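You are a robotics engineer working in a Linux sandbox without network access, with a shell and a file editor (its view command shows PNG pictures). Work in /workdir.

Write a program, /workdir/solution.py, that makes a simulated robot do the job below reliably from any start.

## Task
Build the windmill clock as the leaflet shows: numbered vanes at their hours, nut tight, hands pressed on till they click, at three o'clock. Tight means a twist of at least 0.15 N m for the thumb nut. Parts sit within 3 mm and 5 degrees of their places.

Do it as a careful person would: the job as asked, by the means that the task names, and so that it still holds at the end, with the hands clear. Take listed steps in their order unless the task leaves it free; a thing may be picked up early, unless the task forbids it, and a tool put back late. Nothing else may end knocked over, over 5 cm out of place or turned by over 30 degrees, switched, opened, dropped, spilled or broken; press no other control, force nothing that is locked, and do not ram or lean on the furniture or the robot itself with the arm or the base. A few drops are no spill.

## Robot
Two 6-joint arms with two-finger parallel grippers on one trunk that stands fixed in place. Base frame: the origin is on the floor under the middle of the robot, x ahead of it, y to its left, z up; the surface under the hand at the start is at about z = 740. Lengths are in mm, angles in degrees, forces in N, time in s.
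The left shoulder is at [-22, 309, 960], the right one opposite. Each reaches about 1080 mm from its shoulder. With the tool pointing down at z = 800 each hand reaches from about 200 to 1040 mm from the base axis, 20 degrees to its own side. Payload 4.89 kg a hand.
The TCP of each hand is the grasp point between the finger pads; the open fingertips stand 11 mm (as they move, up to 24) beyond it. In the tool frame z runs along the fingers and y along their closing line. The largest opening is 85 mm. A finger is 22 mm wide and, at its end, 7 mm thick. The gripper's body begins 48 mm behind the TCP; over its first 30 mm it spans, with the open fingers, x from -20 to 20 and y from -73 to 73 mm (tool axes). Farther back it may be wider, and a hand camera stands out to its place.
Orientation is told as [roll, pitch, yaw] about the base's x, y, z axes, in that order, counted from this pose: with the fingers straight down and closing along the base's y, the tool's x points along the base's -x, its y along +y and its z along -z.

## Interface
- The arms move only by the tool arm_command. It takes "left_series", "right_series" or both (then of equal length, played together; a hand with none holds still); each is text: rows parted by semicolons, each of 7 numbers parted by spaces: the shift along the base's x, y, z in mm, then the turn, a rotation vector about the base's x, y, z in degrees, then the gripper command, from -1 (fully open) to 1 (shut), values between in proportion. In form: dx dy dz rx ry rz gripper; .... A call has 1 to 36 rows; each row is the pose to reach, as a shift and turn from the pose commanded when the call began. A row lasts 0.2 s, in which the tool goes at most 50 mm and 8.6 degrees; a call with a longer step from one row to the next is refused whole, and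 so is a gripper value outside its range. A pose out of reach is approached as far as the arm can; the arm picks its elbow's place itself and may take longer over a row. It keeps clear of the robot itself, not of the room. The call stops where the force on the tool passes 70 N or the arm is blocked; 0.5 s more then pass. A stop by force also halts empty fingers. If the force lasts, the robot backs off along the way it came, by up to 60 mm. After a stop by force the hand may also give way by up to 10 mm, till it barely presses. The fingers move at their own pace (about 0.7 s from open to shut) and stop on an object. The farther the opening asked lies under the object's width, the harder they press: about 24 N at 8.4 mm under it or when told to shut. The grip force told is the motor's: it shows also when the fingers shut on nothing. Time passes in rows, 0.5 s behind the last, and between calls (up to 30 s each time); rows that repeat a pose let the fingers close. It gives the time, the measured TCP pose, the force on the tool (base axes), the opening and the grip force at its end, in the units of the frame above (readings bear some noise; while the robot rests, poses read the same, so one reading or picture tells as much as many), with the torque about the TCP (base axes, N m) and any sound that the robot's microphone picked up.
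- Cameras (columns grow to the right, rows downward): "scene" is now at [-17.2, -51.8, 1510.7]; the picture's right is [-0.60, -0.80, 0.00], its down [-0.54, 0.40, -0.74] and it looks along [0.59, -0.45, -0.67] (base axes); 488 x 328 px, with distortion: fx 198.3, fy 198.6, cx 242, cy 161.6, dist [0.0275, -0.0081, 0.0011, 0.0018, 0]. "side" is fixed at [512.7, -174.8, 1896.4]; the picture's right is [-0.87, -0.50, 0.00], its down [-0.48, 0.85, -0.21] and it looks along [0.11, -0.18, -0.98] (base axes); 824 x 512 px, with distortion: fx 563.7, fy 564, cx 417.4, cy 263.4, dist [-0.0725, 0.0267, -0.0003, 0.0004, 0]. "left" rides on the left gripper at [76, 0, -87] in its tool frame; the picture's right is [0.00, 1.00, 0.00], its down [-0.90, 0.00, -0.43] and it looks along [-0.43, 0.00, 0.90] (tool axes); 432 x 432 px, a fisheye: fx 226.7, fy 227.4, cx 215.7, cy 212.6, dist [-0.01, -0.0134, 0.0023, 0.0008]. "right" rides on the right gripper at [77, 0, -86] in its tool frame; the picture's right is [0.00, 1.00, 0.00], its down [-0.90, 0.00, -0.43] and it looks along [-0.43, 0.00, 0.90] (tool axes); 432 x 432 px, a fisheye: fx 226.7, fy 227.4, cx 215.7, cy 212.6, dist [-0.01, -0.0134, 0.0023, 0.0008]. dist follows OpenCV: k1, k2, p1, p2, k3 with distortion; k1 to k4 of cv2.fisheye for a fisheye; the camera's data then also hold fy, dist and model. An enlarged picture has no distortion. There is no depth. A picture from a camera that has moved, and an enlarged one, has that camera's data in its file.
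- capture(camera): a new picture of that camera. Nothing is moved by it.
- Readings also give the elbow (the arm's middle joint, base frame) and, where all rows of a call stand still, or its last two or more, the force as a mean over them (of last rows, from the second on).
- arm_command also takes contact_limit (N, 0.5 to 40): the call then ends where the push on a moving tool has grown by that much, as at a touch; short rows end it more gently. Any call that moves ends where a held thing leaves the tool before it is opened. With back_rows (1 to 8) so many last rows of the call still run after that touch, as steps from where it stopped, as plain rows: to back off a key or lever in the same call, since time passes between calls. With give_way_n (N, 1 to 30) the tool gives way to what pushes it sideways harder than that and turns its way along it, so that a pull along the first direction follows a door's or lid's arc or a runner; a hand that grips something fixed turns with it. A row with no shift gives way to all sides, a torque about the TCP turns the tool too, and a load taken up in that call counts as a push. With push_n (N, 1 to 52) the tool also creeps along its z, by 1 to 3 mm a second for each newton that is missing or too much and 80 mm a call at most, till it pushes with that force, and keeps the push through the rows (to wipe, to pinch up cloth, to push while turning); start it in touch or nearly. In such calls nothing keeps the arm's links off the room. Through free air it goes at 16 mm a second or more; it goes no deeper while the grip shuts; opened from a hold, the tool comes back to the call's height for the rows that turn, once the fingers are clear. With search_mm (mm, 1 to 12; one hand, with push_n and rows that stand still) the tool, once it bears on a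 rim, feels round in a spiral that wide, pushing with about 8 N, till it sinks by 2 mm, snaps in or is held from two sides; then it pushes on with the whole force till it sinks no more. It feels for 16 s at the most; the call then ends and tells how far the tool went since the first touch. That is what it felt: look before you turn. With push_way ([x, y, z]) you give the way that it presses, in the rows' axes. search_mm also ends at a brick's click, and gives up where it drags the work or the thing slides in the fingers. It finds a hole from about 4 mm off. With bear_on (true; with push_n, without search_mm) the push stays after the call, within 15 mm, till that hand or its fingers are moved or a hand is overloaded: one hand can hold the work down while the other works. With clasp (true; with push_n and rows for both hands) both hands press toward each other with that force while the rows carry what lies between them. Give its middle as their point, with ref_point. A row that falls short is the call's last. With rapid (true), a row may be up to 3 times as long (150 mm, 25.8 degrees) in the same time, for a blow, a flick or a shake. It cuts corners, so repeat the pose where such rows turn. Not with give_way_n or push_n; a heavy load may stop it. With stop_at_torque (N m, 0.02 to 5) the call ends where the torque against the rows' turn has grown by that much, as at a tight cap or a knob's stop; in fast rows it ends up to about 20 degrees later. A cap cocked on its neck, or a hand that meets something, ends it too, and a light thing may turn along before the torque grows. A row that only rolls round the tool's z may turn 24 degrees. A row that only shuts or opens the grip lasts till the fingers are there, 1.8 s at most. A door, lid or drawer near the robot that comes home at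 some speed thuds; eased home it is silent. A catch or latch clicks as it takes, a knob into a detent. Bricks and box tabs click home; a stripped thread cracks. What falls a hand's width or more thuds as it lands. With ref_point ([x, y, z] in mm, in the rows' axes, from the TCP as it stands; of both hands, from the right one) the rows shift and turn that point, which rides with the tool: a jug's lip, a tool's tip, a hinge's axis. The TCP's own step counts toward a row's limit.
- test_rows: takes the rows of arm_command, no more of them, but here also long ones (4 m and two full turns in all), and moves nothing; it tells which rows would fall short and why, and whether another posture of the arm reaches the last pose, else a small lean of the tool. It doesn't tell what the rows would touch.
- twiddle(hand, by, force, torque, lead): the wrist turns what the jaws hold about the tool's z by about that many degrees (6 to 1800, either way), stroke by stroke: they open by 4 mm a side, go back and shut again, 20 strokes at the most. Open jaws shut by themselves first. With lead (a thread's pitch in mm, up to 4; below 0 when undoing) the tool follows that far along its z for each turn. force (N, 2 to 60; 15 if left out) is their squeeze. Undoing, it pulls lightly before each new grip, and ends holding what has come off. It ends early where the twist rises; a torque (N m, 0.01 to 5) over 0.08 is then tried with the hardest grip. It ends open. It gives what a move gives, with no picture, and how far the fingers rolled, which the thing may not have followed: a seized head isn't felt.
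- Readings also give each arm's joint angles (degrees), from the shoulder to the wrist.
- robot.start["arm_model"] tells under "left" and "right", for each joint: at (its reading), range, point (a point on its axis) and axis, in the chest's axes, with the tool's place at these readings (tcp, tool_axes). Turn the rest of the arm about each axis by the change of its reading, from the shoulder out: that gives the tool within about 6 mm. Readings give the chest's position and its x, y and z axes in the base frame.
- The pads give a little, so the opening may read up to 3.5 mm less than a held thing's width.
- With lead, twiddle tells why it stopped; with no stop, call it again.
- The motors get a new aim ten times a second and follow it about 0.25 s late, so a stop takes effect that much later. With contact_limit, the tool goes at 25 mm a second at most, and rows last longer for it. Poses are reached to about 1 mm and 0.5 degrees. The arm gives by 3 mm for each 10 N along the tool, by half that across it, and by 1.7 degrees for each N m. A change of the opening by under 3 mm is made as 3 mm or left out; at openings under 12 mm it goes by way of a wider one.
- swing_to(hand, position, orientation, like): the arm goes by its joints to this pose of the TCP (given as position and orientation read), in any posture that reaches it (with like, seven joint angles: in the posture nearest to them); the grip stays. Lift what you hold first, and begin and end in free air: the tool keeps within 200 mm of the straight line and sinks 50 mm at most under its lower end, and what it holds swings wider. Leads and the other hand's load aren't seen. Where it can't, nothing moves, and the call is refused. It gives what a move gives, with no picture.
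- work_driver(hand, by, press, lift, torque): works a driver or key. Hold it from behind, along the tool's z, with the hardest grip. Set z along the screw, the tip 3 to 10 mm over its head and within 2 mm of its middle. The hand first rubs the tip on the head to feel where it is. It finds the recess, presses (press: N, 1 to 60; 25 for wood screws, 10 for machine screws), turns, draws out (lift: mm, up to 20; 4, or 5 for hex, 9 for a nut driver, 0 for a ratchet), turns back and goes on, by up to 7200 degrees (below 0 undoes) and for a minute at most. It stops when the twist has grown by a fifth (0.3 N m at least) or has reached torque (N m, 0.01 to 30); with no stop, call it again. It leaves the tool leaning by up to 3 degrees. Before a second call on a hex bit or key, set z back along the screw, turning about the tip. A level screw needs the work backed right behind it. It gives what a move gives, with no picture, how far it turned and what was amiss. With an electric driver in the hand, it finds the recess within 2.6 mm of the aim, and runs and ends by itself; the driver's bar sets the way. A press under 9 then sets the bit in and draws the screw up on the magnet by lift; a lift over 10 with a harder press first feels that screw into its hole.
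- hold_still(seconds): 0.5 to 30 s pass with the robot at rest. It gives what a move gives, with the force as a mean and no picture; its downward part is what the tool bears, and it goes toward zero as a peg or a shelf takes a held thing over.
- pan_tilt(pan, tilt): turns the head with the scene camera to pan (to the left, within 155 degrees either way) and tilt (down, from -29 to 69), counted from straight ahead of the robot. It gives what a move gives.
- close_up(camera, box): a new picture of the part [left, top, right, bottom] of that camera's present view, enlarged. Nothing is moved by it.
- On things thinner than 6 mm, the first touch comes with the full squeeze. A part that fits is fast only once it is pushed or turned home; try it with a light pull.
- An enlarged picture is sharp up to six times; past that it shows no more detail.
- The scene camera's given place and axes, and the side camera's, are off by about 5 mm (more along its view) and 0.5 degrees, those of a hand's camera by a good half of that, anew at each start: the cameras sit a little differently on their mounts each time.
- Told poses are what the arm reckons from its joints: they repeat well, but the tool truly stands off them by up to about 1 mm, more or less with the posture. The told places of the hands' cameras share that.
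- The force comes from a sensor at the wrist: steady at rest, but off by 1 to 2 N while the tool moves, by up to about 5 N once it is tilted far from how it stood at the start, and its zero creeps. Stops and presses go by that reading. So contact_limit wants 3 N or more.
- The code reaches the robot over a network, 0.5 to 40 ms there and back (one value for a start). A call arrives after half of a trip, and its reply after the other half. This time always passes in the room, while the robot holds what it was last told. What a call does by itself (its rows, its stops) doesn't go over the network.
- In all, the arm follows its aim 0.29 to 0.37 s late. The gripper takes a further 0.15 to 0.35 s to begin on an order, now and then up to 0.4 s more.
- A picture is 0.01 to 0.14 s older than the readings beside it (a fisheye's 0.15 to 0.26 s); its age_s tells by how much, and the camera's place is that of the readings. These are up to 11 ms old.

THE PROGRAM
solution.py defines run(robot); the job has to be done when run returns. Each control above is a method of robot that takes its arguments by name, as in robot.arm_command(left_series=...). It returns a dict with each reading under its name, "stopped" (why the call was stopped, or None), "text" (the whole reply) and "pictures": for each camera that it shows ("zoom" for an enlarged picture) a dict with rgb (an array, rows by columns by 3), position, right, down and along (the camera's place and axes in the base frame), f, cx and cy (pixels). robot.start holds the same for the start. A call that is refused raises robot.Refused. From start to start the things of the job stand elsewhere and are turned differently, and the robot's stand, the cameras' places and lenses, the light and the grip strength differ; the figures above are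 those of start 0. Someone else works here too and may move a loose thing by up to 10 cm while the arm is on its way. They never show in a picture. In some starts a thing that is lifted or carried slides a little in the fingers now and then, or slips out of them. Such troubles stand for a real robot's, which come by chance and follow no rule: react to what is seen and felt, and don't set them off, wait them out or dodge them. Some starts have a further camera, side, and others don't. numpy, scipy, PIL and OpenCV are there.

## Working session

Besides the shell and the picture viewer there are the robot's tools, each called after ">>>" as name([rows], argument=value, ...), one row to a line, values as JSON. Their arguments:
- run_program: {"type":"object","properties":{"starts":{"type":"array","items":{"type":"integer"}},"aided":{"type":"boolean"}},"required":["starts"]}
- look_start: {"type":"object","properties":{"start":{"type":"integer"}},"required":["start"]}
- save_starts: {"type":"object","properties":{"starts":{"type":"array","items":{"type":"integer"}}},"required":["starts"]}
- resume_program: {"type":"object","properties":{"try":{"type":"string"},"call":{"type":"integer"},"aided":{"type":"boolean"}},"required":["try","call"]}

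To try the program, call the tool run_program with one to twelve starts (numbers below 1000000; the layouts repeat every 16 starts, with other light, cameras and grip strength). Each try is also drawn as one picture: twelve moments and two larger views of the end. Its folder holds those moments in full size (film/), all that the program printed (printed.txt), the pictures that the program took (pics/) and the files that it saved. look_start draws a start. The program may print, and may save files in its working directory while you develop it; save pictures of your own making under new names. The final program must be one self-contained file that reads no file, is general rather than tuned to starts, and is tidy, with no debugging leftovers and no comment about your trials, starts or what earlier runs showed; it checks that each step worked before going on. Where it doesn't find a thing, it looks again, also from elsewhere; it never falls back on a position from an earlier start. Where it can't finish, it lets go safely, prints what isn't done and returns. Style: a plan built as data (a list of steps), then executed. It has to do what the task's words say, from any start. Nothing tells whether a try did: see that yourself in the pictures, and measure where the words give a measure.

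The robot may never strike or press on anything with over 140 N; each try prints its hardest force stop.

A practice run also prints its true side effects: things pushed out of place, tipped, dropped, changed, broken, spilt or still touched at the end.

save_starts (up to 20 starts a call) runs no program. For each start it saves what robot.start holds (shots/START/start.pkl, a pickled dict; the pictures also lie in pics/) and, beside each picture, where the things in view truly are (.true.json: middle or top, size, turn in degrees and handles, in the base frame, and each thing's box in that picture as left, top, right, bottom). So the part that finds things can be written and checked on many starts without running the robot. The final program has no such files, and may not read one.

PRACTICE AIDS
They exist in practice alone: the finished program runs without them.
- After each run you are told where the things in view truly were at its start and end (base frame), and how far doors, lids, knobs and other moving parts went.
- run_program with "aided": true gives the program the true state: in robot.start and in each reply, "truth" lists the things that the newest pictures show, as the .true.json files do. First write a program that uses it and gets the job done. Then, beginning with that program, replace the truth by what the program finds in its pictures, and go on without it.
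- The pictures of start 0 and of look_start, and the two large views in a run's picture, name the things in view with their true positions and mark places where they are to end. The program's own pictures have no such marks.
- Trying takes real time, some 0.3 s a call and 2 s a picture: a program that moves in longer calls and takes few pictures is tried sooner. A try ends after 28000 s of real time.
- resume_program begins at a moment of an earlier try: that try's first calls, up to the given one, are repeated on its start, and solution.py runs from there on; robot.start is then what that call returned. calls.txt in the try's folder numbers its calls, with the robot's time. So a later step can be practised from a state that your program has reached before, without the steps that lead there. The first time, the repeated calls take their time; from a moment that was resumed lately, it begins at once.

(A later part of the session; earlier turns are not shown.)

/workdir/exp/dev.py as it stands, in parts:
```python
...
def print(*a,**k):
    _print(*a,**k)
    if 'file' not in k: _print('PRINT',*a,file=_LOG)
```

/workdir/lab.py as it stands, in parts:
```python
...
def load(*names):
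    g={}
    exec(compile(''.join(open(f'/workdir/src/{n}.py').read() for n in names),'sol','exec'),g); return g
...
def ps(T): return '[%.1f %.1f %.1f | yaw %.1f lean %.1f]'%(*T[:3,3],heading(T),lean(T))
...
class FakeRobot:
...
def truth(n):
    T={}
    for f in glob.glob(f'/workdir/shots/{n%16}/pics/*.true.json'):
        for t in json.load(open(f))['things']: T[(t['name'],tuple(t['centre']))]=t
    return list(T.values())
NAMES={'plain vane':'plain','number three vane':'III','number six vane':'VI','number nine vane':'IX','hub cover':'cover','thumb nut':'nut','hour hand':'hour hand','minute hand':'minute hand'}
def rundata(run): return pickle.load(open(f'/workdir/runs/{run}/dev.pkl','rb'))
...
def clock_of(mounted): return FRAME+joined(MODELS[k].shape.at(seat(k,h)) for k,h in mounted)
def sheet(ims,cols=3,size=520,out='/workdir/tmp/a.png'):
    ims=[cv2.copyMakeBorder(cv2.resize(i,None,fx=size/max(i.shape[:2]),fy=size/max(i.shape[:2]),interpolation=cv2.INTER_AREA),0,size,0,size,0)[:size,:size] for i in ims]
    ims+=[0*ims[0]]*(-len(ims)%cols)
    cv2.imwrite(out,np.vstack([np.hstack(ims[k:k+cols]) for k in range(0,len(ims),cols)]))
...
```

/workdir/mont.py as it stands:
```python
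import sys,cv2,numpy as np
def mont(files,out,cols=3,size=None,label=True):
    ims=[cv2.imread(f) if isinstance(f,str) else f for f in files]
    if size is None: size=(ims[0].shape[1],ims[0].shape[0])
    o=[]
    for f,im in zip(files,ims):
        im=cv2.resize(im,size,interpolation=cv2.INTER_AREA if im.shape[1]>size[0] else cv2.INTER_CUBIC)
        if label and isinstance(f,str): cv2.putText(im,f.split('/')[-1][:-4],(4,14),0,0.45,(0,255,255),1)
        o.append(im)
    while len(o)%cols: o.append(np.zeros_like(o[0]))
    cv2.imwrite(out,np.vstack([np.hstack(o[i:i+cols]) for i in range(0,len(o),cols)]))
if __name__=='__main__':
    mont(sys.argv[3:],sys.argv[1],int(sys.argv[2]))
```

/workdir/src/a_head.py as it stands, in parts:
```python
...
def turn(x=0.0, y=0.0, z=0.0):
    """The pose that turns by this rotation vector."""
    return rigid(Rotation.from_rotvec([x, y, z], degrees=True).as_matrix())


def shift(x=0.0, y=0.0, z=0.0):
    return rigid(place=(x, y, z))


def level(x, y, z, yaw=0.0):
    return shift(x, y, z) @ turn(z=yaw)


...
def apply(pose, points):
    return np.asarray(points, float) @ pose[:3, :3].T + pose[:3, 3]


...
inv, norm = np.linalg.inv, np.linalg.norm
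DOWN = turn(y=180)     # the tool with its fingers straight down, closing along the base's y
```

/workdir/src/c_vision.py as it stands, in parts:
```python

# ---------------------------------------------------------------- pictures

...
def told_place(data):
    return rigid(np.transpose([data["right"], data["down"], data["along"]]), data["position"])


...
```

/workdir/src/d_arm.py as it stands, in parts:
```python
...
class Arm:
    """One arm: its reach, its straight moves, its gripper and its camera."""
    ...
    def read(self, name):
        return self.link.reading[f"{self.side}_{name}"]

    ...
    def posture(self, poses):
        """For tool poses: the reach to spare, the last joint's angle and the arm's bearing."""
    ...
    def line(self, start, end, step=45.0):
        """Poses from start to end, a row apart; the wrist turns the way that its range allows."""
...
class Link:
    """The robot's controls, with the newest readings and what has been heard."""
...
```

```bash
cd /workdir && grep -v "hold r\|^PRINT [0-9]" runs/027_start2/log.txt | cut -c1-330 | head -60
```

```text
  == choose (('hour hand', 3), '[805.1 -316.1 749.8 | yaw 0.1 lean 0.0]', 'right', '[-0.0 0.0 25.5 | yaw 180.0 lean 0.0]', 0.0, 18, 34, np.True_) cpu 0.0
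#425 t643/375 arm_ r approach<take  (805.3 -316.7 820.4) (0.0 -0.1 0.0) w 35.6 F (-0.5 0.0 0.6) Mz 0.0  
#427 pic right examine<approach
  == examine ('hour hand', '[805.5 -315.6 749.1 | yaw -0.1 lean 0.0]', np.float64(0.84), '(0.4 0.5 -0.7 -0.0 -0.0 -0.2)') cpu 0.1
#428 t645/378 arm_ r take<bring  (805.9 -315.7 798.9) (0.0 -0.1 0.0) w 35.6 F (-0.5 0.0 0.6) Mz -0.03  
#429 t647/380 arm_ r take<bring {'contact_limit': 7} (805.3 -315.7 774.8) (0.0 -0.1 0.0) w 35.6 F (-0.3 -0.1 0.7) Mz -0.04  
#430 t649/384 arm_ r set_opening<take  (805.3 -315.7 774.9) (0.0 -0.1 0.0) w 17.2 F (-0.4 -0.1 0.7) Mz -0.04  
#431 t653/393 arm_ r carry<bring  (784.7 34.3 857.3) (-0.1 -0.2 -90.8) w 17.2 F (-0.2 -0.1 0.3) Mz -0.02  
#433 pic right measure_load<line_up
     fit measure_load 152 0.65 [784.8 32.0 831.3 | yaw -90.3 lean 0.3] (0.1 -1.6 -0.0 -0.0 0.0 0.5)
     fit line_up 5032 0.70 [785.0 33.3 749.1 | yaw -0.9 lean 0.0] (0.3 -0.4 0.0 0.0 0.0 -0.0)
MARK over seat call 433
#434 t657/403 arm_ r lower<EXPERIMENT {'contact_limit': 4} (784.9 34.8 840.5) (-0.2 -0.3 -91.3) w 17.2 F (-0.2 0.0 0.3) Mz -0.02  STOP stopped in row 9 (right hand): the force on the tool changed by as much as was asked; the commanded pose now lies on the row's line, as far along as t
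  == lower 8.1 cpu 0.0
PRINT hour hand touch 8.117281527047908
#435 t658/407 arm_ r EXPERIMENT<run  (784.8 34.8 839.3) (-0.2 -0.3 -91.3) w 17.2 F (0.1 -0.6 0.5) Mz 0.0  
#437 t660/415 arm_ r EXPERIMENT<run  (784.9 34.8 838.4) (-0.2 -0.3 -91.3) w 17.2 F (-0.1 -0.2 0.6) Mz -0.02  
#439 t662/422 arm_ r EXPERIMENT<run  (784.7 34.7 837.2) (-0.2 -0.3 -91.3) w 17.2 F (-0.2 -0.1 0.6) Mz -0.03  
#441 t664/429 arm_ r EXPERIMENT<run  (784.8 34.5 836.4) (-0.2 -0.3 -91.3) w 17.2 F (-0.1 0.1 0.6) Mz -0.02  
#443 t666/437 arm_ r EXPERIMENT<run  (784.9 34.9 835.4) (-0.2 -0.3 -91.3) w 17.2 F (-0.2 -0.2 0.5) Mz -0.01  
#445 t668/444 arm_ r EXPERIMENT<run  (785.0 34.9 835.4) (-0.2 -0.3 -91.3) w 17.2 F (-0.2 0.1 0.7) Mz -0.02  
#447 t670/452 arm_ r EXPERIMENT<run  (784.8 34.6 833.7) (-0.1 -0.3 -91.3) w 17.2 F (-0.4 -0.1 1.5) Mz -0.03  
#449 t672/460 arm_ r EXPERIMENT<run  (784.9 34.6 833.5) (0.0 -0.3 -91.3) w 17.2 F (-0.5 -0.1 2.9) Mz -0.02  
#451 t674/467 arm_ r EXPERIMENT<run  (784.9 34.7 833.3) (0.1 -0.2 -91.3) w 17.2 F (-1.2 -0.8 5.0) Mz -0.01  
#453 t676/474 arm_ r EXPERIMENT<run  (785.0 34.6 833.3) (0.1 -0.2 -91.3) w 17.2 F (-1.7 -1.1 6.8) Mz -0.03  
#455 t678/483 arm_ r EXPERIMENT<run  (785.0 34.6 833.3) (0.1 -0.3 -91.3) w 17.2 F (-1.6 -0.9 6.9) Mz -0.02  
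#457 t680/491 arm_ r EXPERIMENT<run  (785.1 34.7 833.2) (0.1 -0.3 -91.3) w 17.2 F (-2.1 -1.2 8.7) Mz -0.02  
#459 t682/499 arm_ r EXPERIMENT<run  (785.1 34.7 833.2) (0.1 -0.3 -91.3) w 17.2 F (-2.7 -1.3 10.4) Mz -0.02  
#461 t684/507 arm_ r EXPERIMENT<run  (785.1 34.7 833.2) (0.1 -0.3 -91.3) w 17.2 F (-2.6 -1.3 12.4) Mz -0.02  
#463 t686/515 arm_ r EXPERIMENT<run  (785.1 34.5 832.3) (0.0 -0.2 -91.3) w 17.2 F (-3.7 -3.8 24.5) Mz -0.01 snap 
#465 t688/524 arm_ r EXPERIMENT<run  (785.1 34.5 832.3) (-0.1 -0.3 -91.3) w 17.2 F (-0.6 -3.6 12.1) Mz 0.01  
#467 pic right EXPERIMENT<run
#468 t691/533 arm_ r set_opening<let_go  (785.1 34.5 832.2) (-0.1 -0.3 -91.3) w 26.0 F (-0.2 -0.1 1.2) Mz -0.01  
#469 t692/534 arm_ r let_go<EXPERIMENT  (784.6 35.4 871.6) (-0.6 -0.3 -91.3) w 26.0 F (-0.3 -0.2 0.2) Mz -0.02  
#471 pic right EXPERIMENT<run
     fit is_seated 5032 0.69 [785.1 33.4 749.1 | yaw -1.0 lean 0.0] (0.1 0.1 0.0 -0.0 0.0 -0.0)
     fit is_seated 152 0.72 [785.2 32.9 806.6 | yaw -90.7 lean 0.0] (0.1 -0.5 0.0 -0.0 0.0 0.3)
     fit is_seated 152 0.74 [785.1 32.6 806.0 | yaw -90.7 lean 0.6] (0.1 -0.8 -0.6 -0.5 0.1 0.3)
PRINT seated True
#472 pic right EXPERIMENT<run
  == choose (('minute hand', 12), '[844.2 -425.2 740.8 | yaw -4.7 lean 0.0]', 'right', '[-0.0 -9.0 28.7 | yaw 90.0 lean 12.0]', 19.1, 18, 34, np.False_) cpu 0.1
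#473 t697/541 arm_ r approach<take  (835.3 -388.9 868.6) (-0.4 10.9 -94.0) w 34.0 F (-0.4 -0.2 0.5) Mz -0.05  STOP stopped in row 12 (right hand): the arm was blocked (forearm on something outside); the commanded pose is now the measured one
   text: the right forearm leant on something, up to 56 N / stops so far: 1
PRINT , line 1158, in take
    part, arm, grasp, direct = self.approach(kind, hour)
                               ~~~~~~~~~~~~~^^^^^^^^^^^^
  File "solution.py", line 1150, in approach
    self.scene.travel(arm, arm.within_reach(part.pose @ grasp.tool @ shift(z=-self.STANDOFF)))
    ~~~~~~~~~~~~~~~~~^^^^^^^^^^^^^^^^^^^^^^^^^^^^^^^^^^^^^^^^^^^^^^^^^^^^^^^^^^^^^^^^^^^^^^^^^
  File "solution.py", line 754, in travel
    arm.travel(pose, self.board[2, 3] + self.TRAVEL_HEIGHT)
    ~~~~~~~~~~^^^^^^^^^^^^^^^^^^^^^^^^^^^^^^^^^^^^^^^^^^^^^
  File "solution.py", line 674, in travel
    raise Trouble(f"the {self.side} arm met something on its way")
<run_path>.Trouble: the right arm met something on its way

Traceback (most recent call last):
  File "solution.py", line 1418, in run
    if EXPERIMENT: EXPERIMENT(job)
                   ~~~~~~~~~~^^^^^
```

View /workdir/runs/027_start2/film.png

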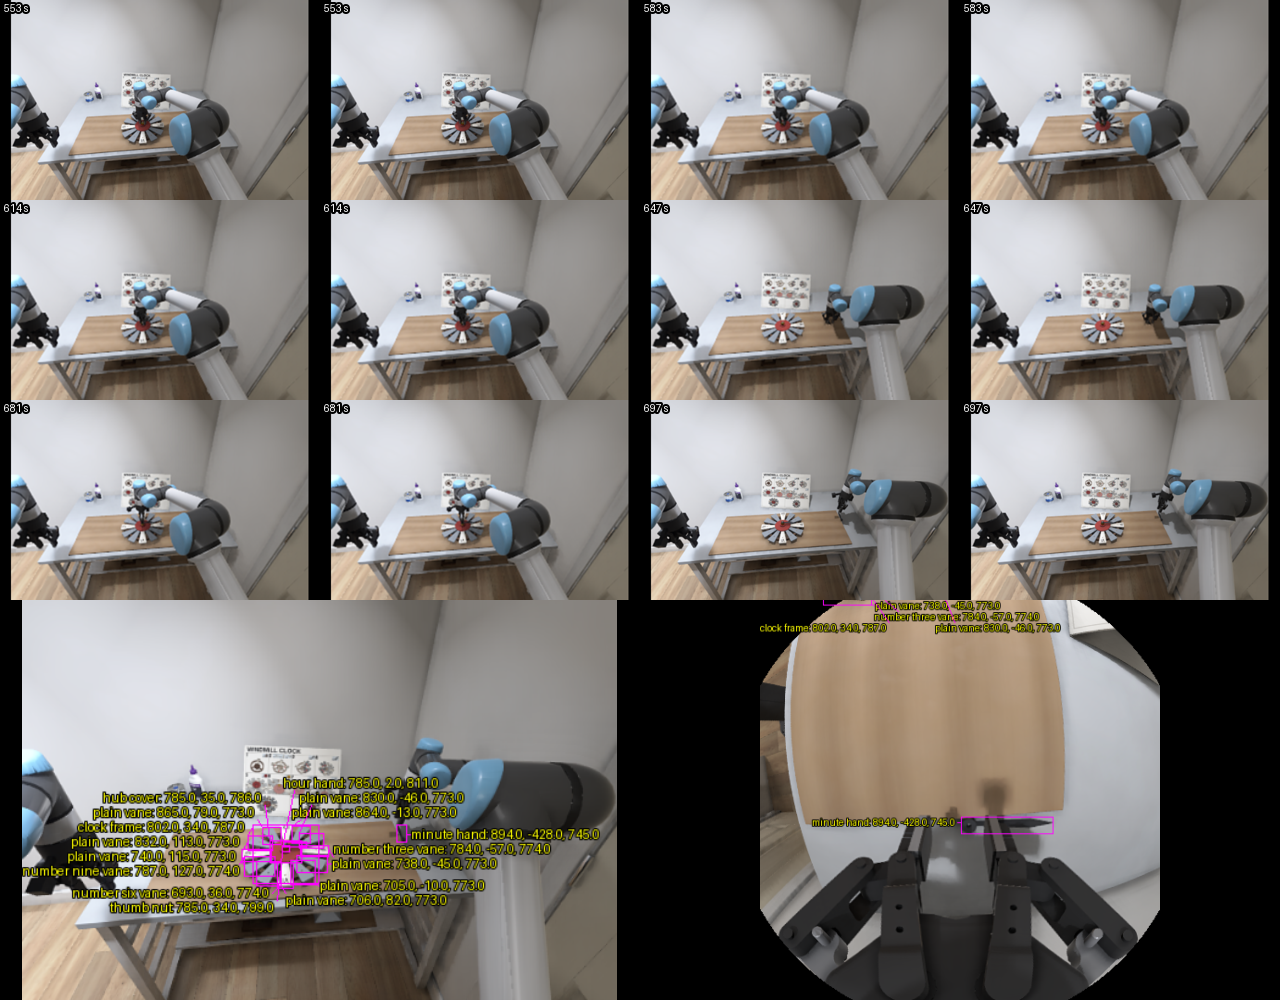

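```bash
cd /workdir && python3 - <<'EOF'
from lab import *
D=rundata('027_start2'); print(D['states'].keys()); r=D['states'][473]['reading']; print(r['text'])
print(D['start']['arm_model']['right'])
EOF
ls shots/2/pics
```

```text
dict_keys([433, 473])
t: 696.7
left_position: [459.3, 419.9, 1028.9]
left_orientation: [-0.3, 0.0, -0.2]
left_wrist_force: [0.0, -0.4, -0.2]
left_torque: [0.07, 0.02, 0.01]
left_width: 49.2
left_grasp_force: 0.1
left_joint angles: [-19.7, -13.9, 0.0, 118.9, 104.9, 89.8, -19.9]
left_elbow: [-34.0, 379.0, 1372.0]
right_position: [835.3, -388.9, 868.6]
right_orientation: [-0.4, 10.9, -94.0]
right_wrist_force: [-0.4, -0.2, 0.5]
right_torque: [-0.04, -0.03, -0.05]
right_width: 34.0
right_grasp_force: 0.0
right_joint angles: [-11.1, 45.0, 0.0, 67.7, 111.0, 79.2, 82.7]
right_elbow: [356.1, -470.9, 1260.0]
right joints allow a turn about the tool's z of: [90.0, -250.0]
the right forearm leant on something, up to 56 N
chest position: [-0.2, 0.4, 959.8]
chest axes: [[1.0, -0.0003, 0.0002], [0.0003, 1.0, -0.0005], [-0.0002, 0.0005, 1.0]]
head pan, tilt: [-5.3, 33.9]
stops so far: 1
stopped in row 12 (right hand): the arm was blocked (forearm on something outside); the commanded pose is now the measured one
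{'at': [-2.01, 15.24, 0.0, 91.79, 107.05, 90.0, -2.02], 'range': [[-170.0, 170.0], [-95.0, 112.0], [0.0, 0.0], [2.0, 164.0], [-66.0, 273.0], [-170.0, 170.0], [-175.0, 175.0]], 'point': [[60.0, -420.0, 0.0], [64.8, -282.1, 0.0], [64.8, -282.1, 0.0], [171.9, -416.9, 410.1], [546.5, -430.1, 295.3], [550.9, -303.2, 295.3], [650.9, -306.7, 195.4]], 'axis': [[0.0, 0.0, 1.0], [0.0351, 0.9994, 0.0], [0.0, 0.0, 0.0], [0.0351, 0.9994, 0.0], [-0.0351, -0.9994, 0.0], [-0.9994, 0.0351, -0.0006], [0.0006, 0.0, -1.0]], 'slides': [False, False, False, False, False, False, False], 'tcp': [651.0, -306.7, 53.3], 'tool_axes': [[-1.0, -0.0002, -0.0006], [-0.0002, 1.0, 0.0], [0.0006, 0.0, -1.0]]}
000_left.json
000_left.png
000_left.true.json
000_right.json
000_right.png
000_right.true.json
000_scene.json
000_scene.png
000_scene.true.json
000_side.json
000_side.png
000_side.true.json
```

```bash
cd /workdir && python3 - <<'EOF'
from lab import *
ims=[]
for n in range(16):
    s=FakeRobot(n).start; im=s['pictures']['scene']['rgb'][:,:,::-1].copy()
    cv2.putText(im,str(n)+(' side' if 'side' in s['pictures'] else ''),(5,20),0,0.7,(0,0,255),2); ims.append(cv2.resize(im,(488,328)))
cv2.imwrite('tmp/a.png',np.vstack([np.hstack(ims[k:k+4]) for k in range(0,16,4)]))
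EOF
```

```text
(no output)
```

View /workdir/tmp/a.png

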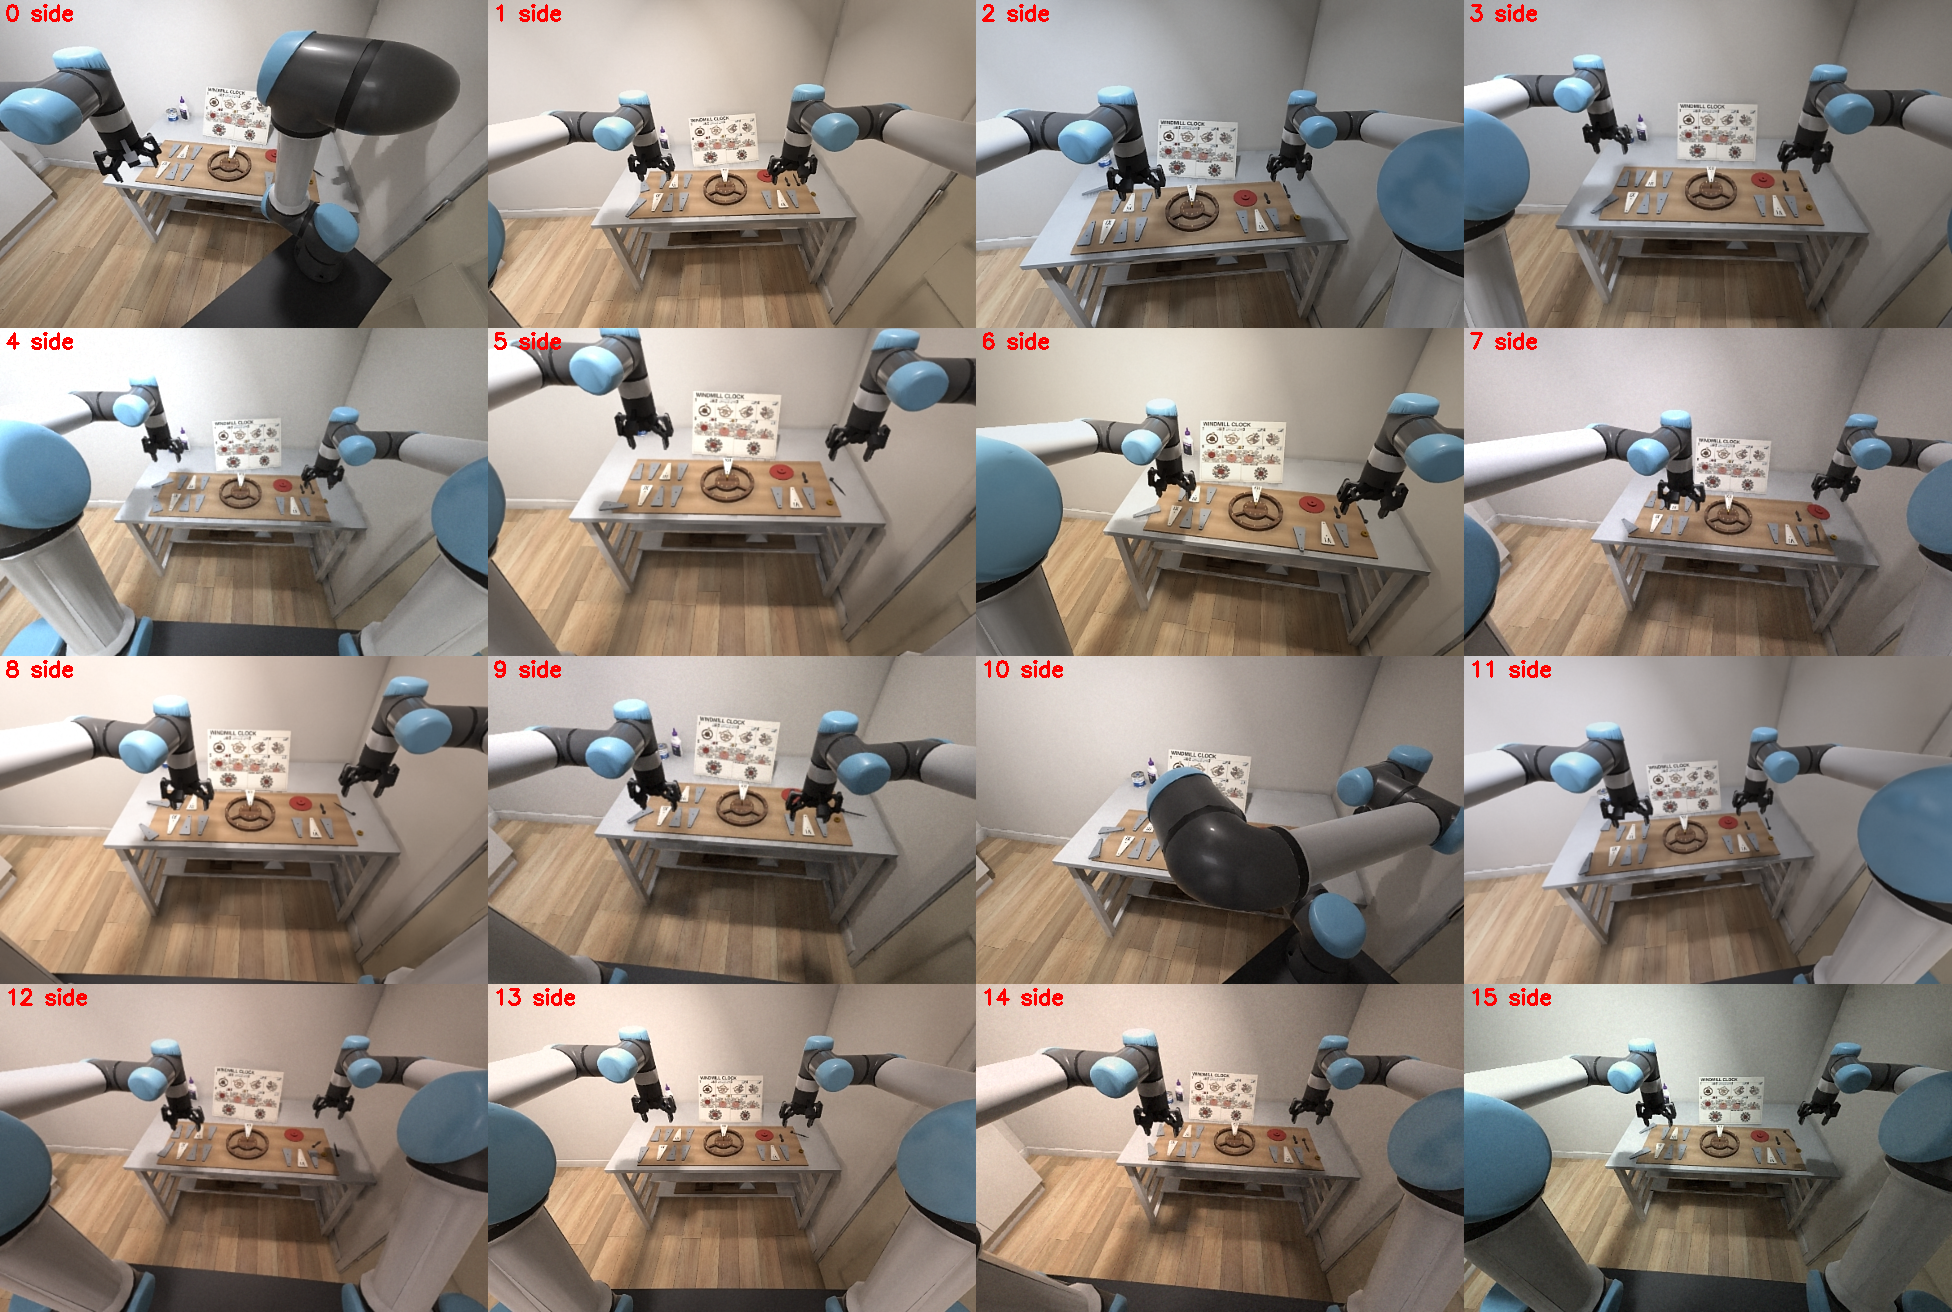

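View /workdir/shots/2/pics/000_side.png

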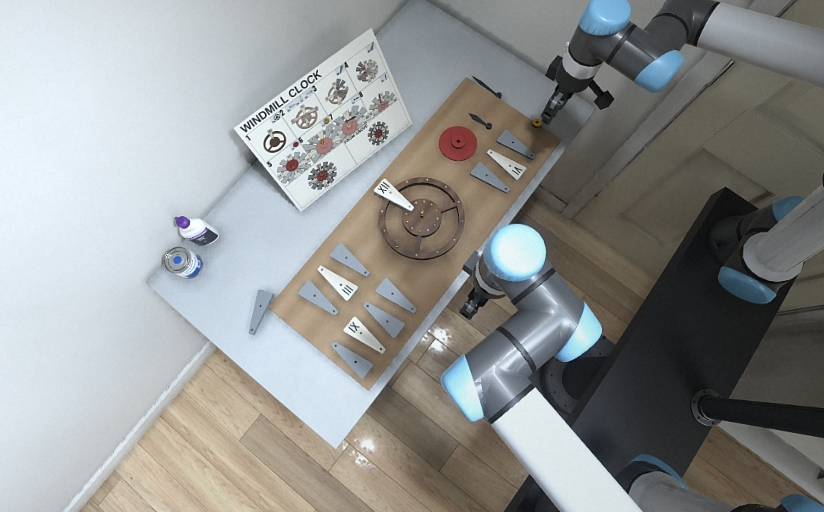

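```bash
cd /workdir && cat > tmp/w1.py <<'EOF'
from lab import *
def fk(model,q,chest=(0,0,960)):
    P=np.array(model['point']+[model['tcp']]); T=np.eye(4); out=[]
    for k in range(7):
        a=np.array(model['axis'][k])*(q[k]-model['at'][k]); out.append(apply(T,P[k])+chest)
        T=T@shift(*P[k])@turn(*a)@shift(*-P[k])
    return np.array(out+[apply(T,P[7])+chest])
D=rundata('027_start2'); r=D['states'][473]['reading']
print(fk(D['start']['arm_model']['right'],r['right_joint angles']).round()); print(ps(D['states'][473]['board']))
ims=[]
for n in (2,0,5,13,7,8):
    s=FakeRobot(n).start; d=s['pictures']['side']; T=told_place(d)
    fr=[t for t in truth(n) if 'frame' in t['name']][0]; yaw=fr['turn']+90 if 'turn' in fr else None
    if n==2: print(fr)
    c=np.array(fr['centre'])
    if yaw is None: yaw=[v for k,v in fr.items() if 'turn' in k or 'yaw' in k][0]+90
    B=level(c[0],c[1],749,yaw)@shift(-17)
    K=np.array([[d['f'],0,d['cx']],[0,d['fy'],d['cy']],[0,0,1]])
    def rect(z):
        x,y=np.meshgrid(np.arange(600,-900,-2.),np.arange(800,-900,-2.),indexing='ij')
        L=apply(inv(T)@B,np.stack([x,y,0*x+z],-1)).reshape(-1,3)
        u=cv2.projectPoints(L,np.zeros(3),np.zeros(3),K,np.array(d['dist'],float))[0].reshape(*x.shape,2).astype(np.float32)
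        im=cv2.remap(d['rgb'][:,:,::-1].copy(),u,None,cv2.INTER_LINEAR)
        for yy in (-450,-550,-600,-650,-700,450,600): cv2.line(im,(int((800-yy)/2),0),(int((800-yy)/2),30),(0,0,255),1)
        for xx in (175,300,400,-175): cv2.line(im,(0,int((600-xx)/2)),(30,int((600-xx)/2)),(0,0,255),1)
        return im
    if n in (2,0,5): ims+=[rect(-9),rect(-749)]
sheet(ims,2,850)
EOF
python3 < tmp/w1.py
```

```text
[[  60. -420.  960.]
 [  87. -285.  960.]
 [  87. -285.  960.]
 [ 356. -471. 1261.]
 [ 711. -541. 1109.]
 [ 736. -416. 1109.]
 [ 834. -416. 1008.]
 [ 836. -389.  869.]]
[784.3 34.5 749.1 | yaw -0.1 lean 0.0]
{'name': 'clock frame', 'centre': [802.0, 35.0, 787.0], 'size': [236.0, 270.0, 76.0], 'yaw': -90.0, 'tilt': 0, 'foot_top_z': [749.0, 825.0], 'box': [108, 217, 211, 317]}Traceback (most recent call last):
  File "<stdin>", line 13, in <module>
IndexError: list index out of range
```

View /workdir/tmp/a.png

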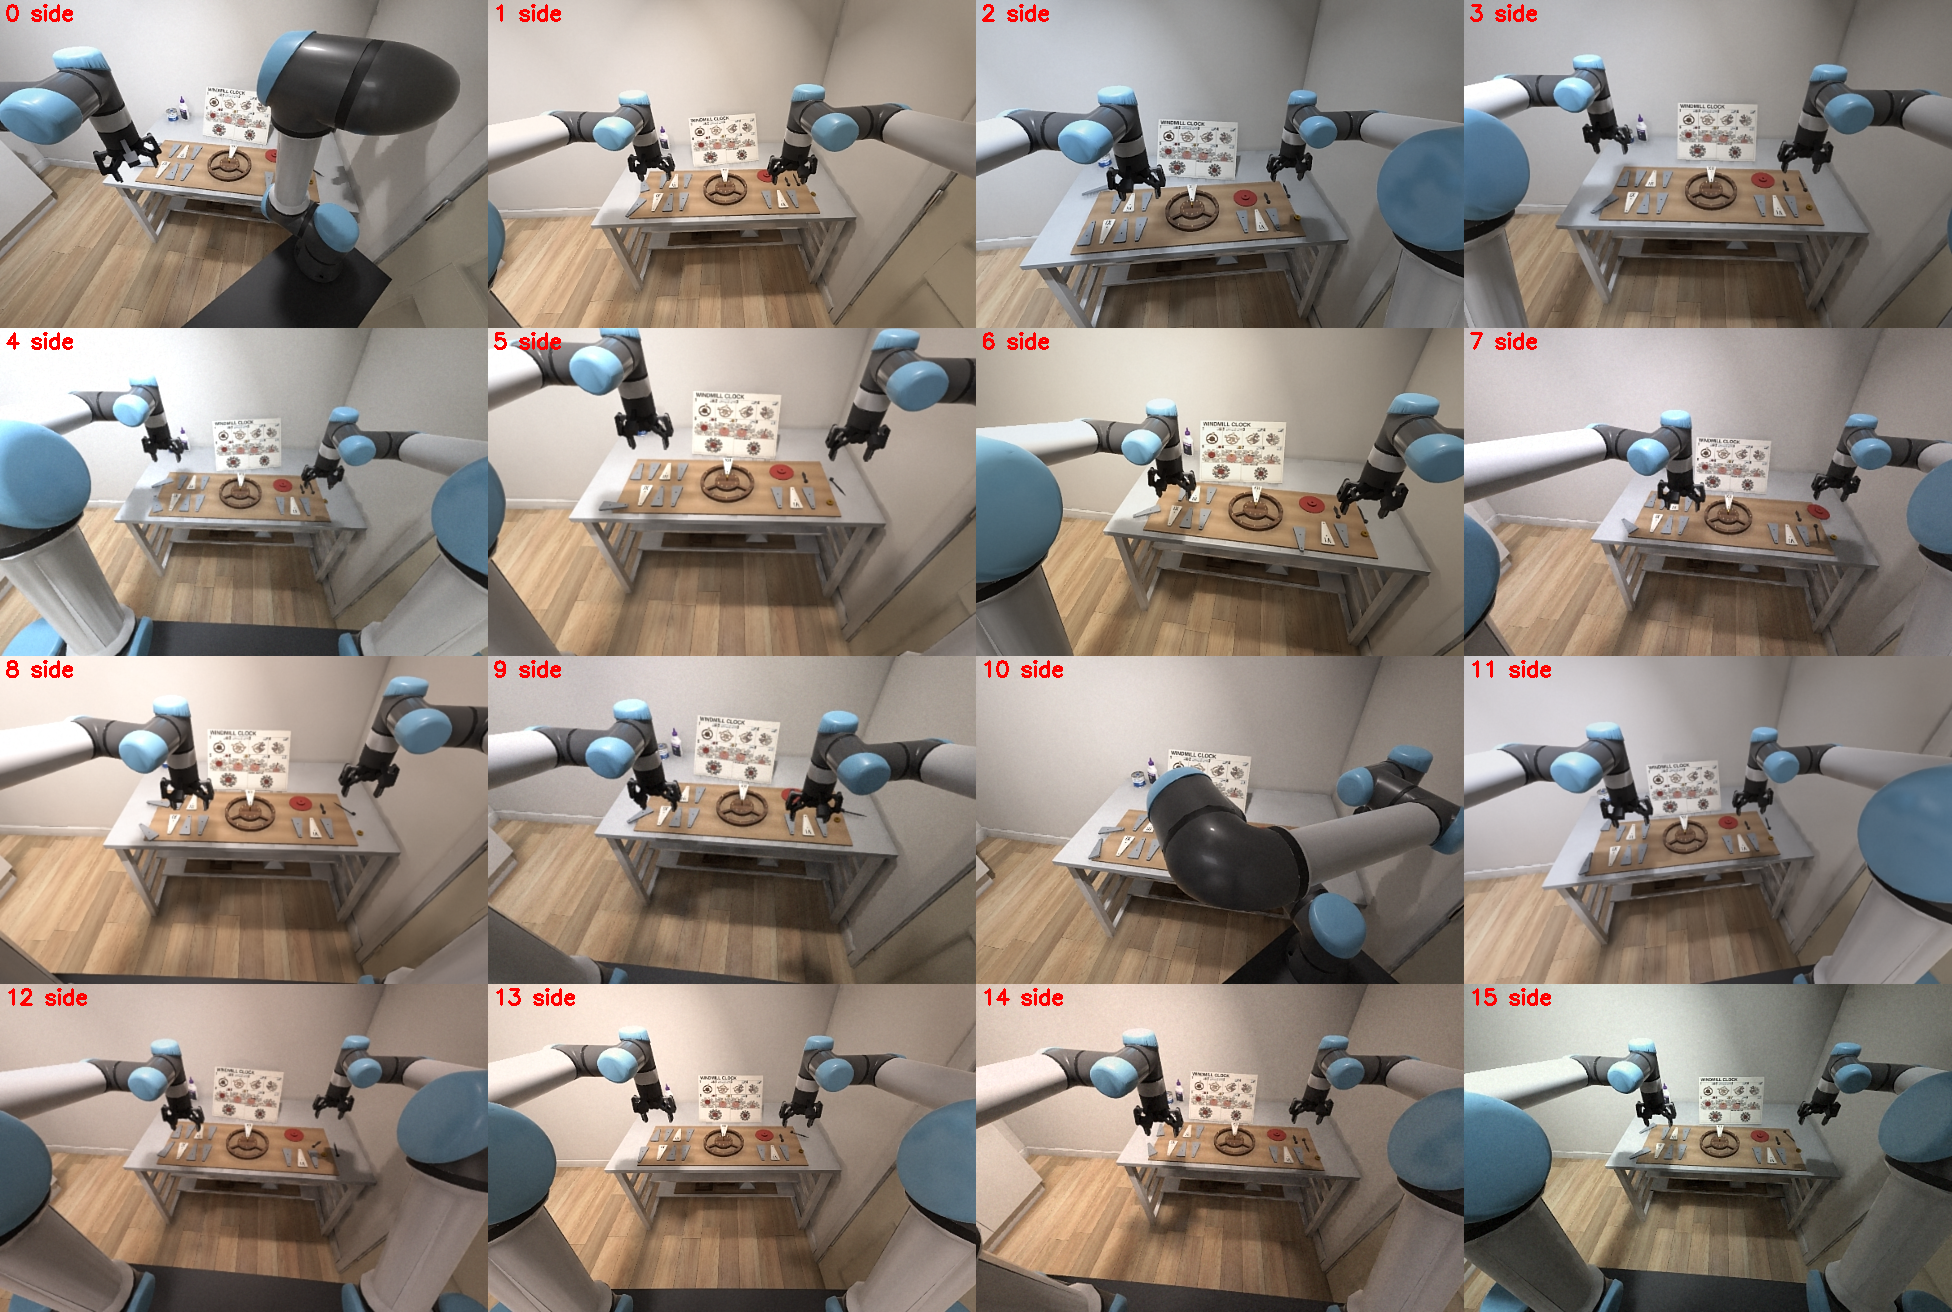

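```bash
cd /workdir && ls shots; python3 - <<'EOF'
s=open('tmp/w1.py').read()
s=s.replace("for n in (2,0,5,13,7,8):","for n in (2,10,5):").replace("if n in (2,0,5):","if 1:").replace("fr['turn']+90 if 'turn' in fr else None","fr['yaw']+90").replace("sheet(ims,2,850)","sheet(ims,2,640)")
open('tmp/w1.py','w').write(s)
EOF
python3 < tmp/w1.py | tail -1; python3 - <<'EOF'
from lab import *
for n in range(16):
    T=truth(n); fr=[t for t in T if 'frame' in t['name']]
    if not fr: print(n,'no frame',len(T)); continue
    fr=fr[0]; B=level(*fr['centre'][:2],749,fr['yaw']+90)@shift(-17)
    print(n,B[:2,3].round(),[(t['name'][:6],*apply(inv(B),t['centre']).round().astype(int).tolist(),round(t['yaw']-fr['yaw']-90)) for t in T if abs(apply(inv(B),t['centre'])[1])>400 and t['name'] in NAMES])
EOF
```

```text
0
1
10
11
12
13
14
15
2
3
4
5
6
7
8
9
{'name': 'clock frame', 'centre': [802.0, 35.0, 787.0], 'size': [236.0, 270.0, 76.0], 'yaw': -90.0, 'tilt': 0, 'foot_top_z': [749.0, 825.0], 'box': [108, 217, 211, 317]}
0 no frame 15
1 no frame 15
2 [785.  35.] [('plain ', -85, 413, 4, 90), ('plain ', 185, 475, -1, -159), ('thumb ', -86, -446, 5, 28), ('minute', 109, -463, -4, -95)]
3 no frame 15
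4 [785.  35.] [('plain ', -98, 434, 4, 116), ('plain ', 62, 458, 4, -144), ('thumb ', -39, -457, 2, -56), ('minute', 70, -405, 5, -90)]
5 no frame 15
6 [835. -15.] [('plain ', -78, 470, 2, -151), ('plain ', 160, 465, 2, -123), ('thumb ', -66, -431, 5, 103), ('minute', 66, -458, -4, -88)]
7 [835. -15.] [('plain ', -108, 473, 2, 139), ('plain ', 87, 415, 4, 89), ('hub co', 96, -461, 6, 41), ('thumb ', -70, -480, -4, -94), ('minute', -64, -410, 5, 83)]
8 no frame 15
9 [835.  35.] [('plain ', -90, 452, 4, -128), ('plain ', 117, 445, 4, 135), ('thumb ', -41, -415, 5, 117), ('minute', 16, -500, 1, 170)]
10 no frame 15
11 [785. -15.] [('plain ', -105, 457, 3, 91), ('plain ', 167, 425, 4, 84), ('thumb ', -71, -442, 5, 116), ('minute', 64, -477, -4, -99)]
12 [785.  35.] [('plain ', -71, 426, 4, 74), ('plain ', 75, 413, 4, 90), ('thumb ', -52, -402, 5, 114), ('minute', 7, -481, -4, -95)]
13 no frame 15
14 [885. -15.] [('plain ', -97, 458, 3, 122), ('plain ', 74, 453, 4, 105), ('thumb ', -96, -436, 5, -30), ('minute', -1, -402, 5, 94)]
15 no frame 15Traceback (most recent call last):
  File "<stdin>", line 13, in <module>
IndexError: list index out of range
```

```bash
cd /workdir && sed -i 's/for n in (2,10,5):/for n in (2,7,14):/' tmp/w1.py && python3 < tmp/w1.py | tail -1
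```

```text
{'name': 'clock frame', 'centre': [802.0, 35.0, 787.0], 'size': [236.0, 270.0, 76.0], 'yaw': -90.0, 'tilt': 0, 'foot_top_z': [749.0, 825.0], 'box': [108, 217, 211, 317]}
```

View /workdir/tmp/a.png

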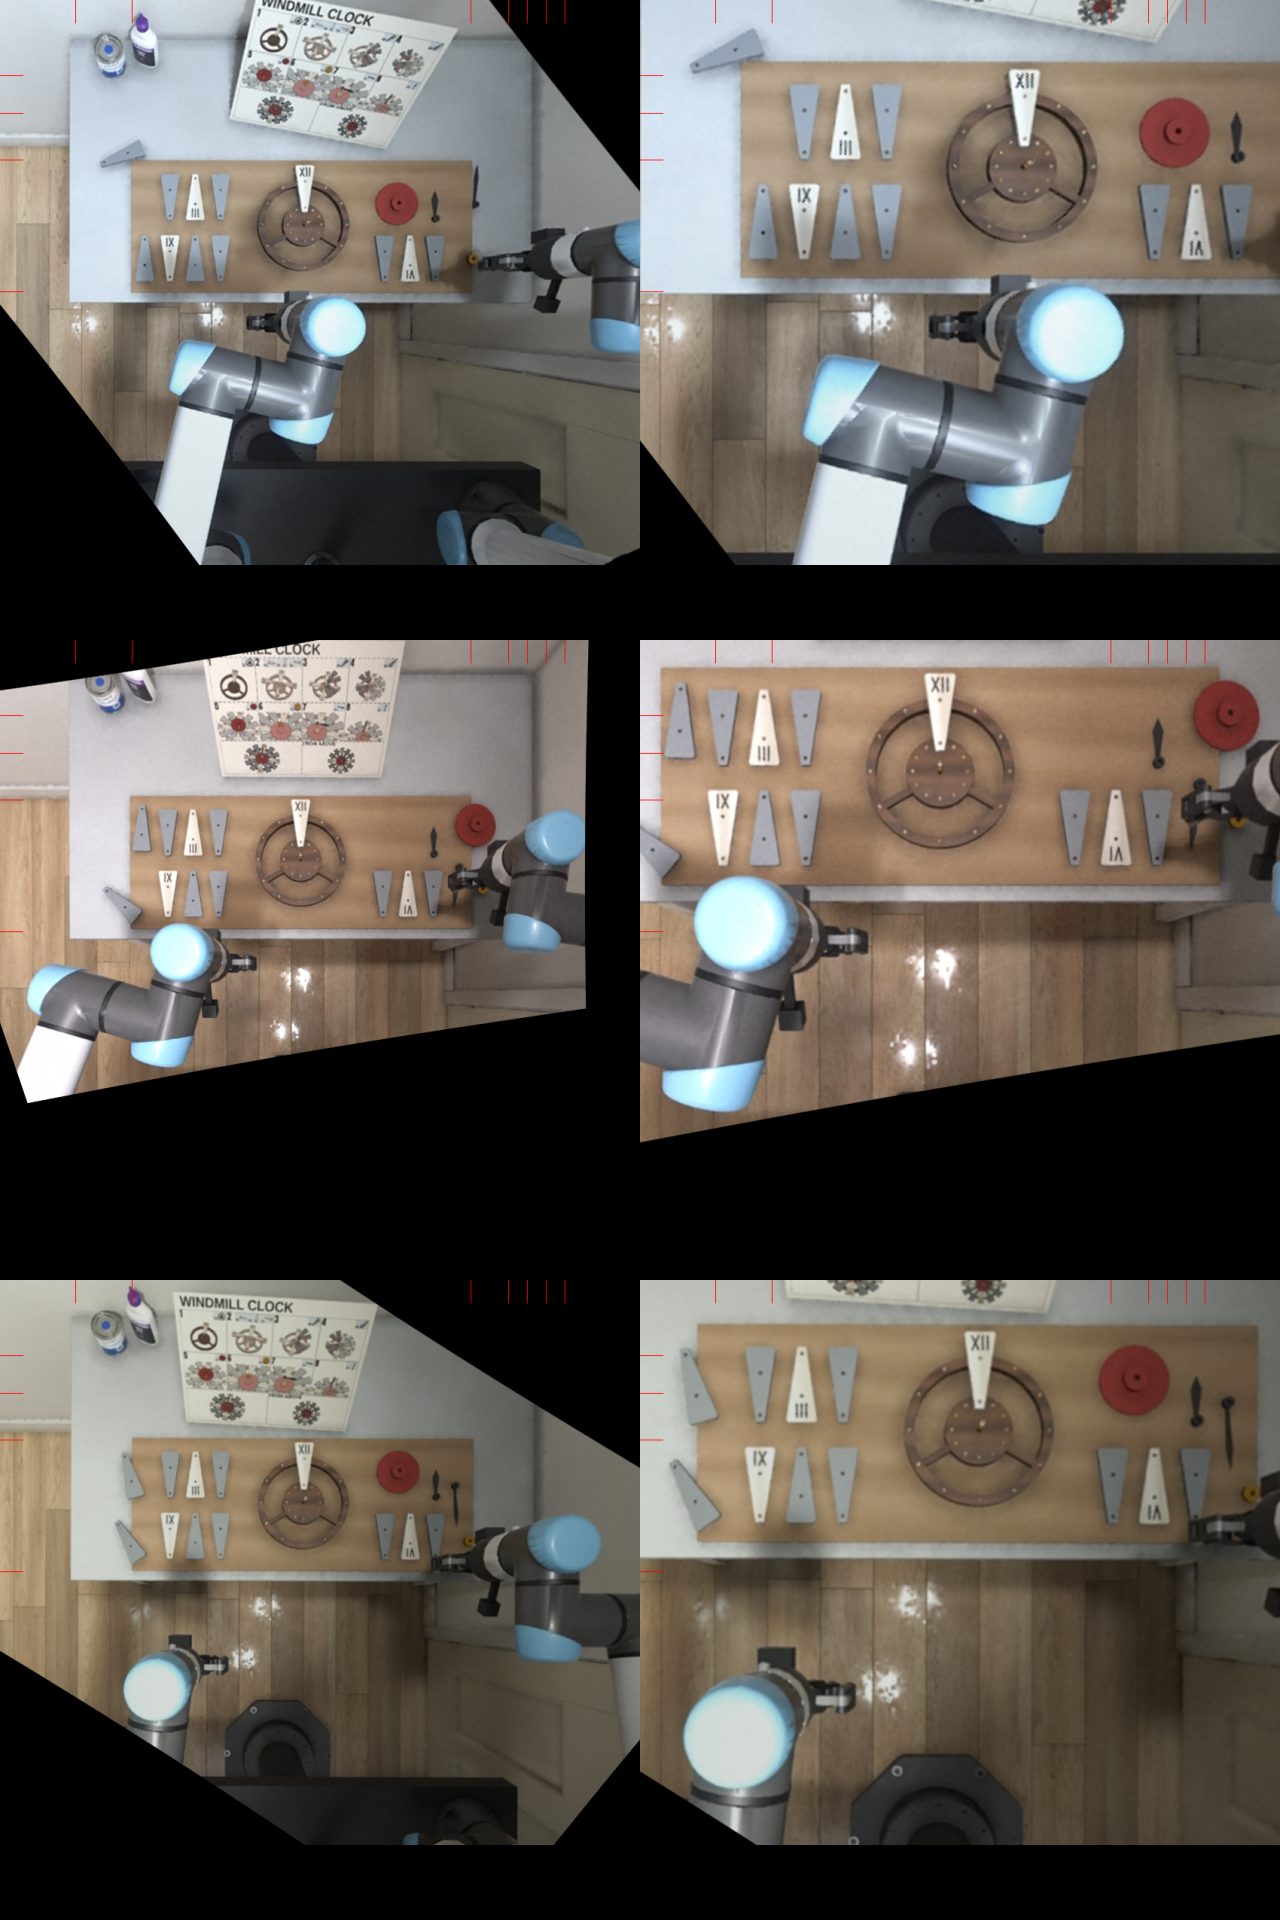

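```bash
cd /workdir && cat > tmp/w2.py <<'EOF'
from lab import *
for n,(x,y) in ((13,(885,35)),(14,(885,-15)),(3,(835,-15))):
    L=Link(FakeRobot(n)); 
    for side in ('right','left'):
        a=Arm(L,side); print(n,side,a.base.round(),round(a.length,1),[round(float(a.posture(level(x,y,z)@DOWN)[0]),1) for z in (775,800,821,828,845,857)])
for n in range(16):
    T=[t for f in glob.glob(f'/workdir/shots/{n}/pics/*.true.json') for t in json.load(open(f))['things'] if 'number three' in t['name']]
    print(n,T[0]['centre'],FakeRobot(n).start['chest position'])
EOF
python3 < tmp/w2.py; grep -l "leant" runs/*/log.txt; cat tmp/p1.py
```

```text
13 right [  60. -420.  960.] 817.0 [-17.5, -19.5, -21.9, -22.8, -25.2, -27.0]
13 left [ 60. 420. 960.] 817.0 [14.6, 12.5, 10.1, 9.1, 6.7, 4.7]
14 right [  60. -420.  960.] 817.0 [5.8, 3.7, 1.3, 0.4, -2.1, -4.0]
14 left [ 60. 420. 960.] 817.0 [-8.0, -10.1, -12.4, -13.3, -15.7, -17.7]
3 right [  60. -420.  960.] 817.1 [50.9, 48.6, 46.1, 45.1, 42.5, 40.5]
3 left [ 60. 420. 960.] 816.9 [36.2, 34.0, 31.5, 30.6, 28.0, 26.0]
0 [902.0, -314.0, 754.0] [0.1, 0.1, 960.0]
1 [910.0, 266.0, 754.0] [0.1, -0.2, 960.1]
2 [860.0, 316.0, 754.0] [-0.1, 0.0, 959.9]
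3 [910.0, 266.0, 754.0] [-0.0, 0.1, 960.0]
4 [860.0, 316.0, 754.0] [-0.2, -0.0, 960.0]
5 [910.0, 316.0, 754.0] [0.1, -0.2, 960.1]
6 [910.0, 266.0, 754.0] [0.3, -0.0, 959.9]
7 [910.0, 266.0, 754.0] [-0.1, 0.0, 960.0]
8 [910.0, 266.0, 754.0] [-0.1, 0.1, 959.8]
9 [910.0, 316.0, 754.0] [0.1, -0.0, 960.1]
10 [902.0, -314.0, 754.0] [-0.1, -0.0, 960.0]
11 [860.0, 266.0, 754.0] [0.0, -0.1, 960.0]
12 [860.0, 316.0, 754.0] [-0.1, -0.1, 960.0]
13 [960.0, 316.0, 754.0] [0.1, -0.1, 960.1]
14 [960.0, 266.0, 754.0] [0.1, -0.0, 959.9]
15 [910.0, 266.0, 754.0] [0.0, -0.0, 959.9]
runs/027_start2/log.txt
from lab import *
L=pickle.load(open('tmp/layouts.pkl','rb'))
for n in L:
    parts,wheel,board=L[n]
    J=Job(FakeRobot(n)); S=J.scene; S.wheel,S.board=wheel,board; S.loose=[Part(k,p) for k,p in parts]
    out=[]; t0=time.time()
    for step,kind,hour in [s for s in PLAN if s.kind]:
        try:
            part,arm,g,direct=J.planner.choose(kind,hour)
        except Trouble as e:
            out.append(f'{kind}{hour}:NONE'); continue
        S.working=arm; S.loose.remove(part)
        s=f'{kind[:3]}{hour}:{arm.side[0]} x{(g.tool@shift(z=fingertip(g.width)))[0,3]:.0f} p{lean(g.tool):.0f} c{g.cost:.0f}'
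        if not direct:
            class A: pass
            type(arm).pose=property(lambda s:s._p); type(arm).width=property(lambda s:s._w)
            arm._p=part.pose@g.tool; arm._w=g.width
            t1=time.time()
            try:
                spot=J.planner.free_spot(Load(arm,kind,hour,inv(g.tool)))
                S.loose.append(Part(kind,spot)); part,arm,g,direct=J.planner.choose(kind,hour); S.loose.remove(part)
                s+=f' RELAY{ps(inv(board)@spot)} {time.time()-t1:.1f}s {arm.side[0]} p{lean(g.tool):.0f} {direct}'
            except Trouble as e: s+=' RELAY '+str(e)
            G2=load('a_head','b_shapes','c_vision','d_arm'); type(arm).pose=G2['Arm'].pose; type(arm).width=G2['Arm'].width
        S.mounted.append((kind,hour)); out.append(s)
    print(n,ps(wheel),'%.1fs'%(time.time()-t0),' | '.join(out))
```

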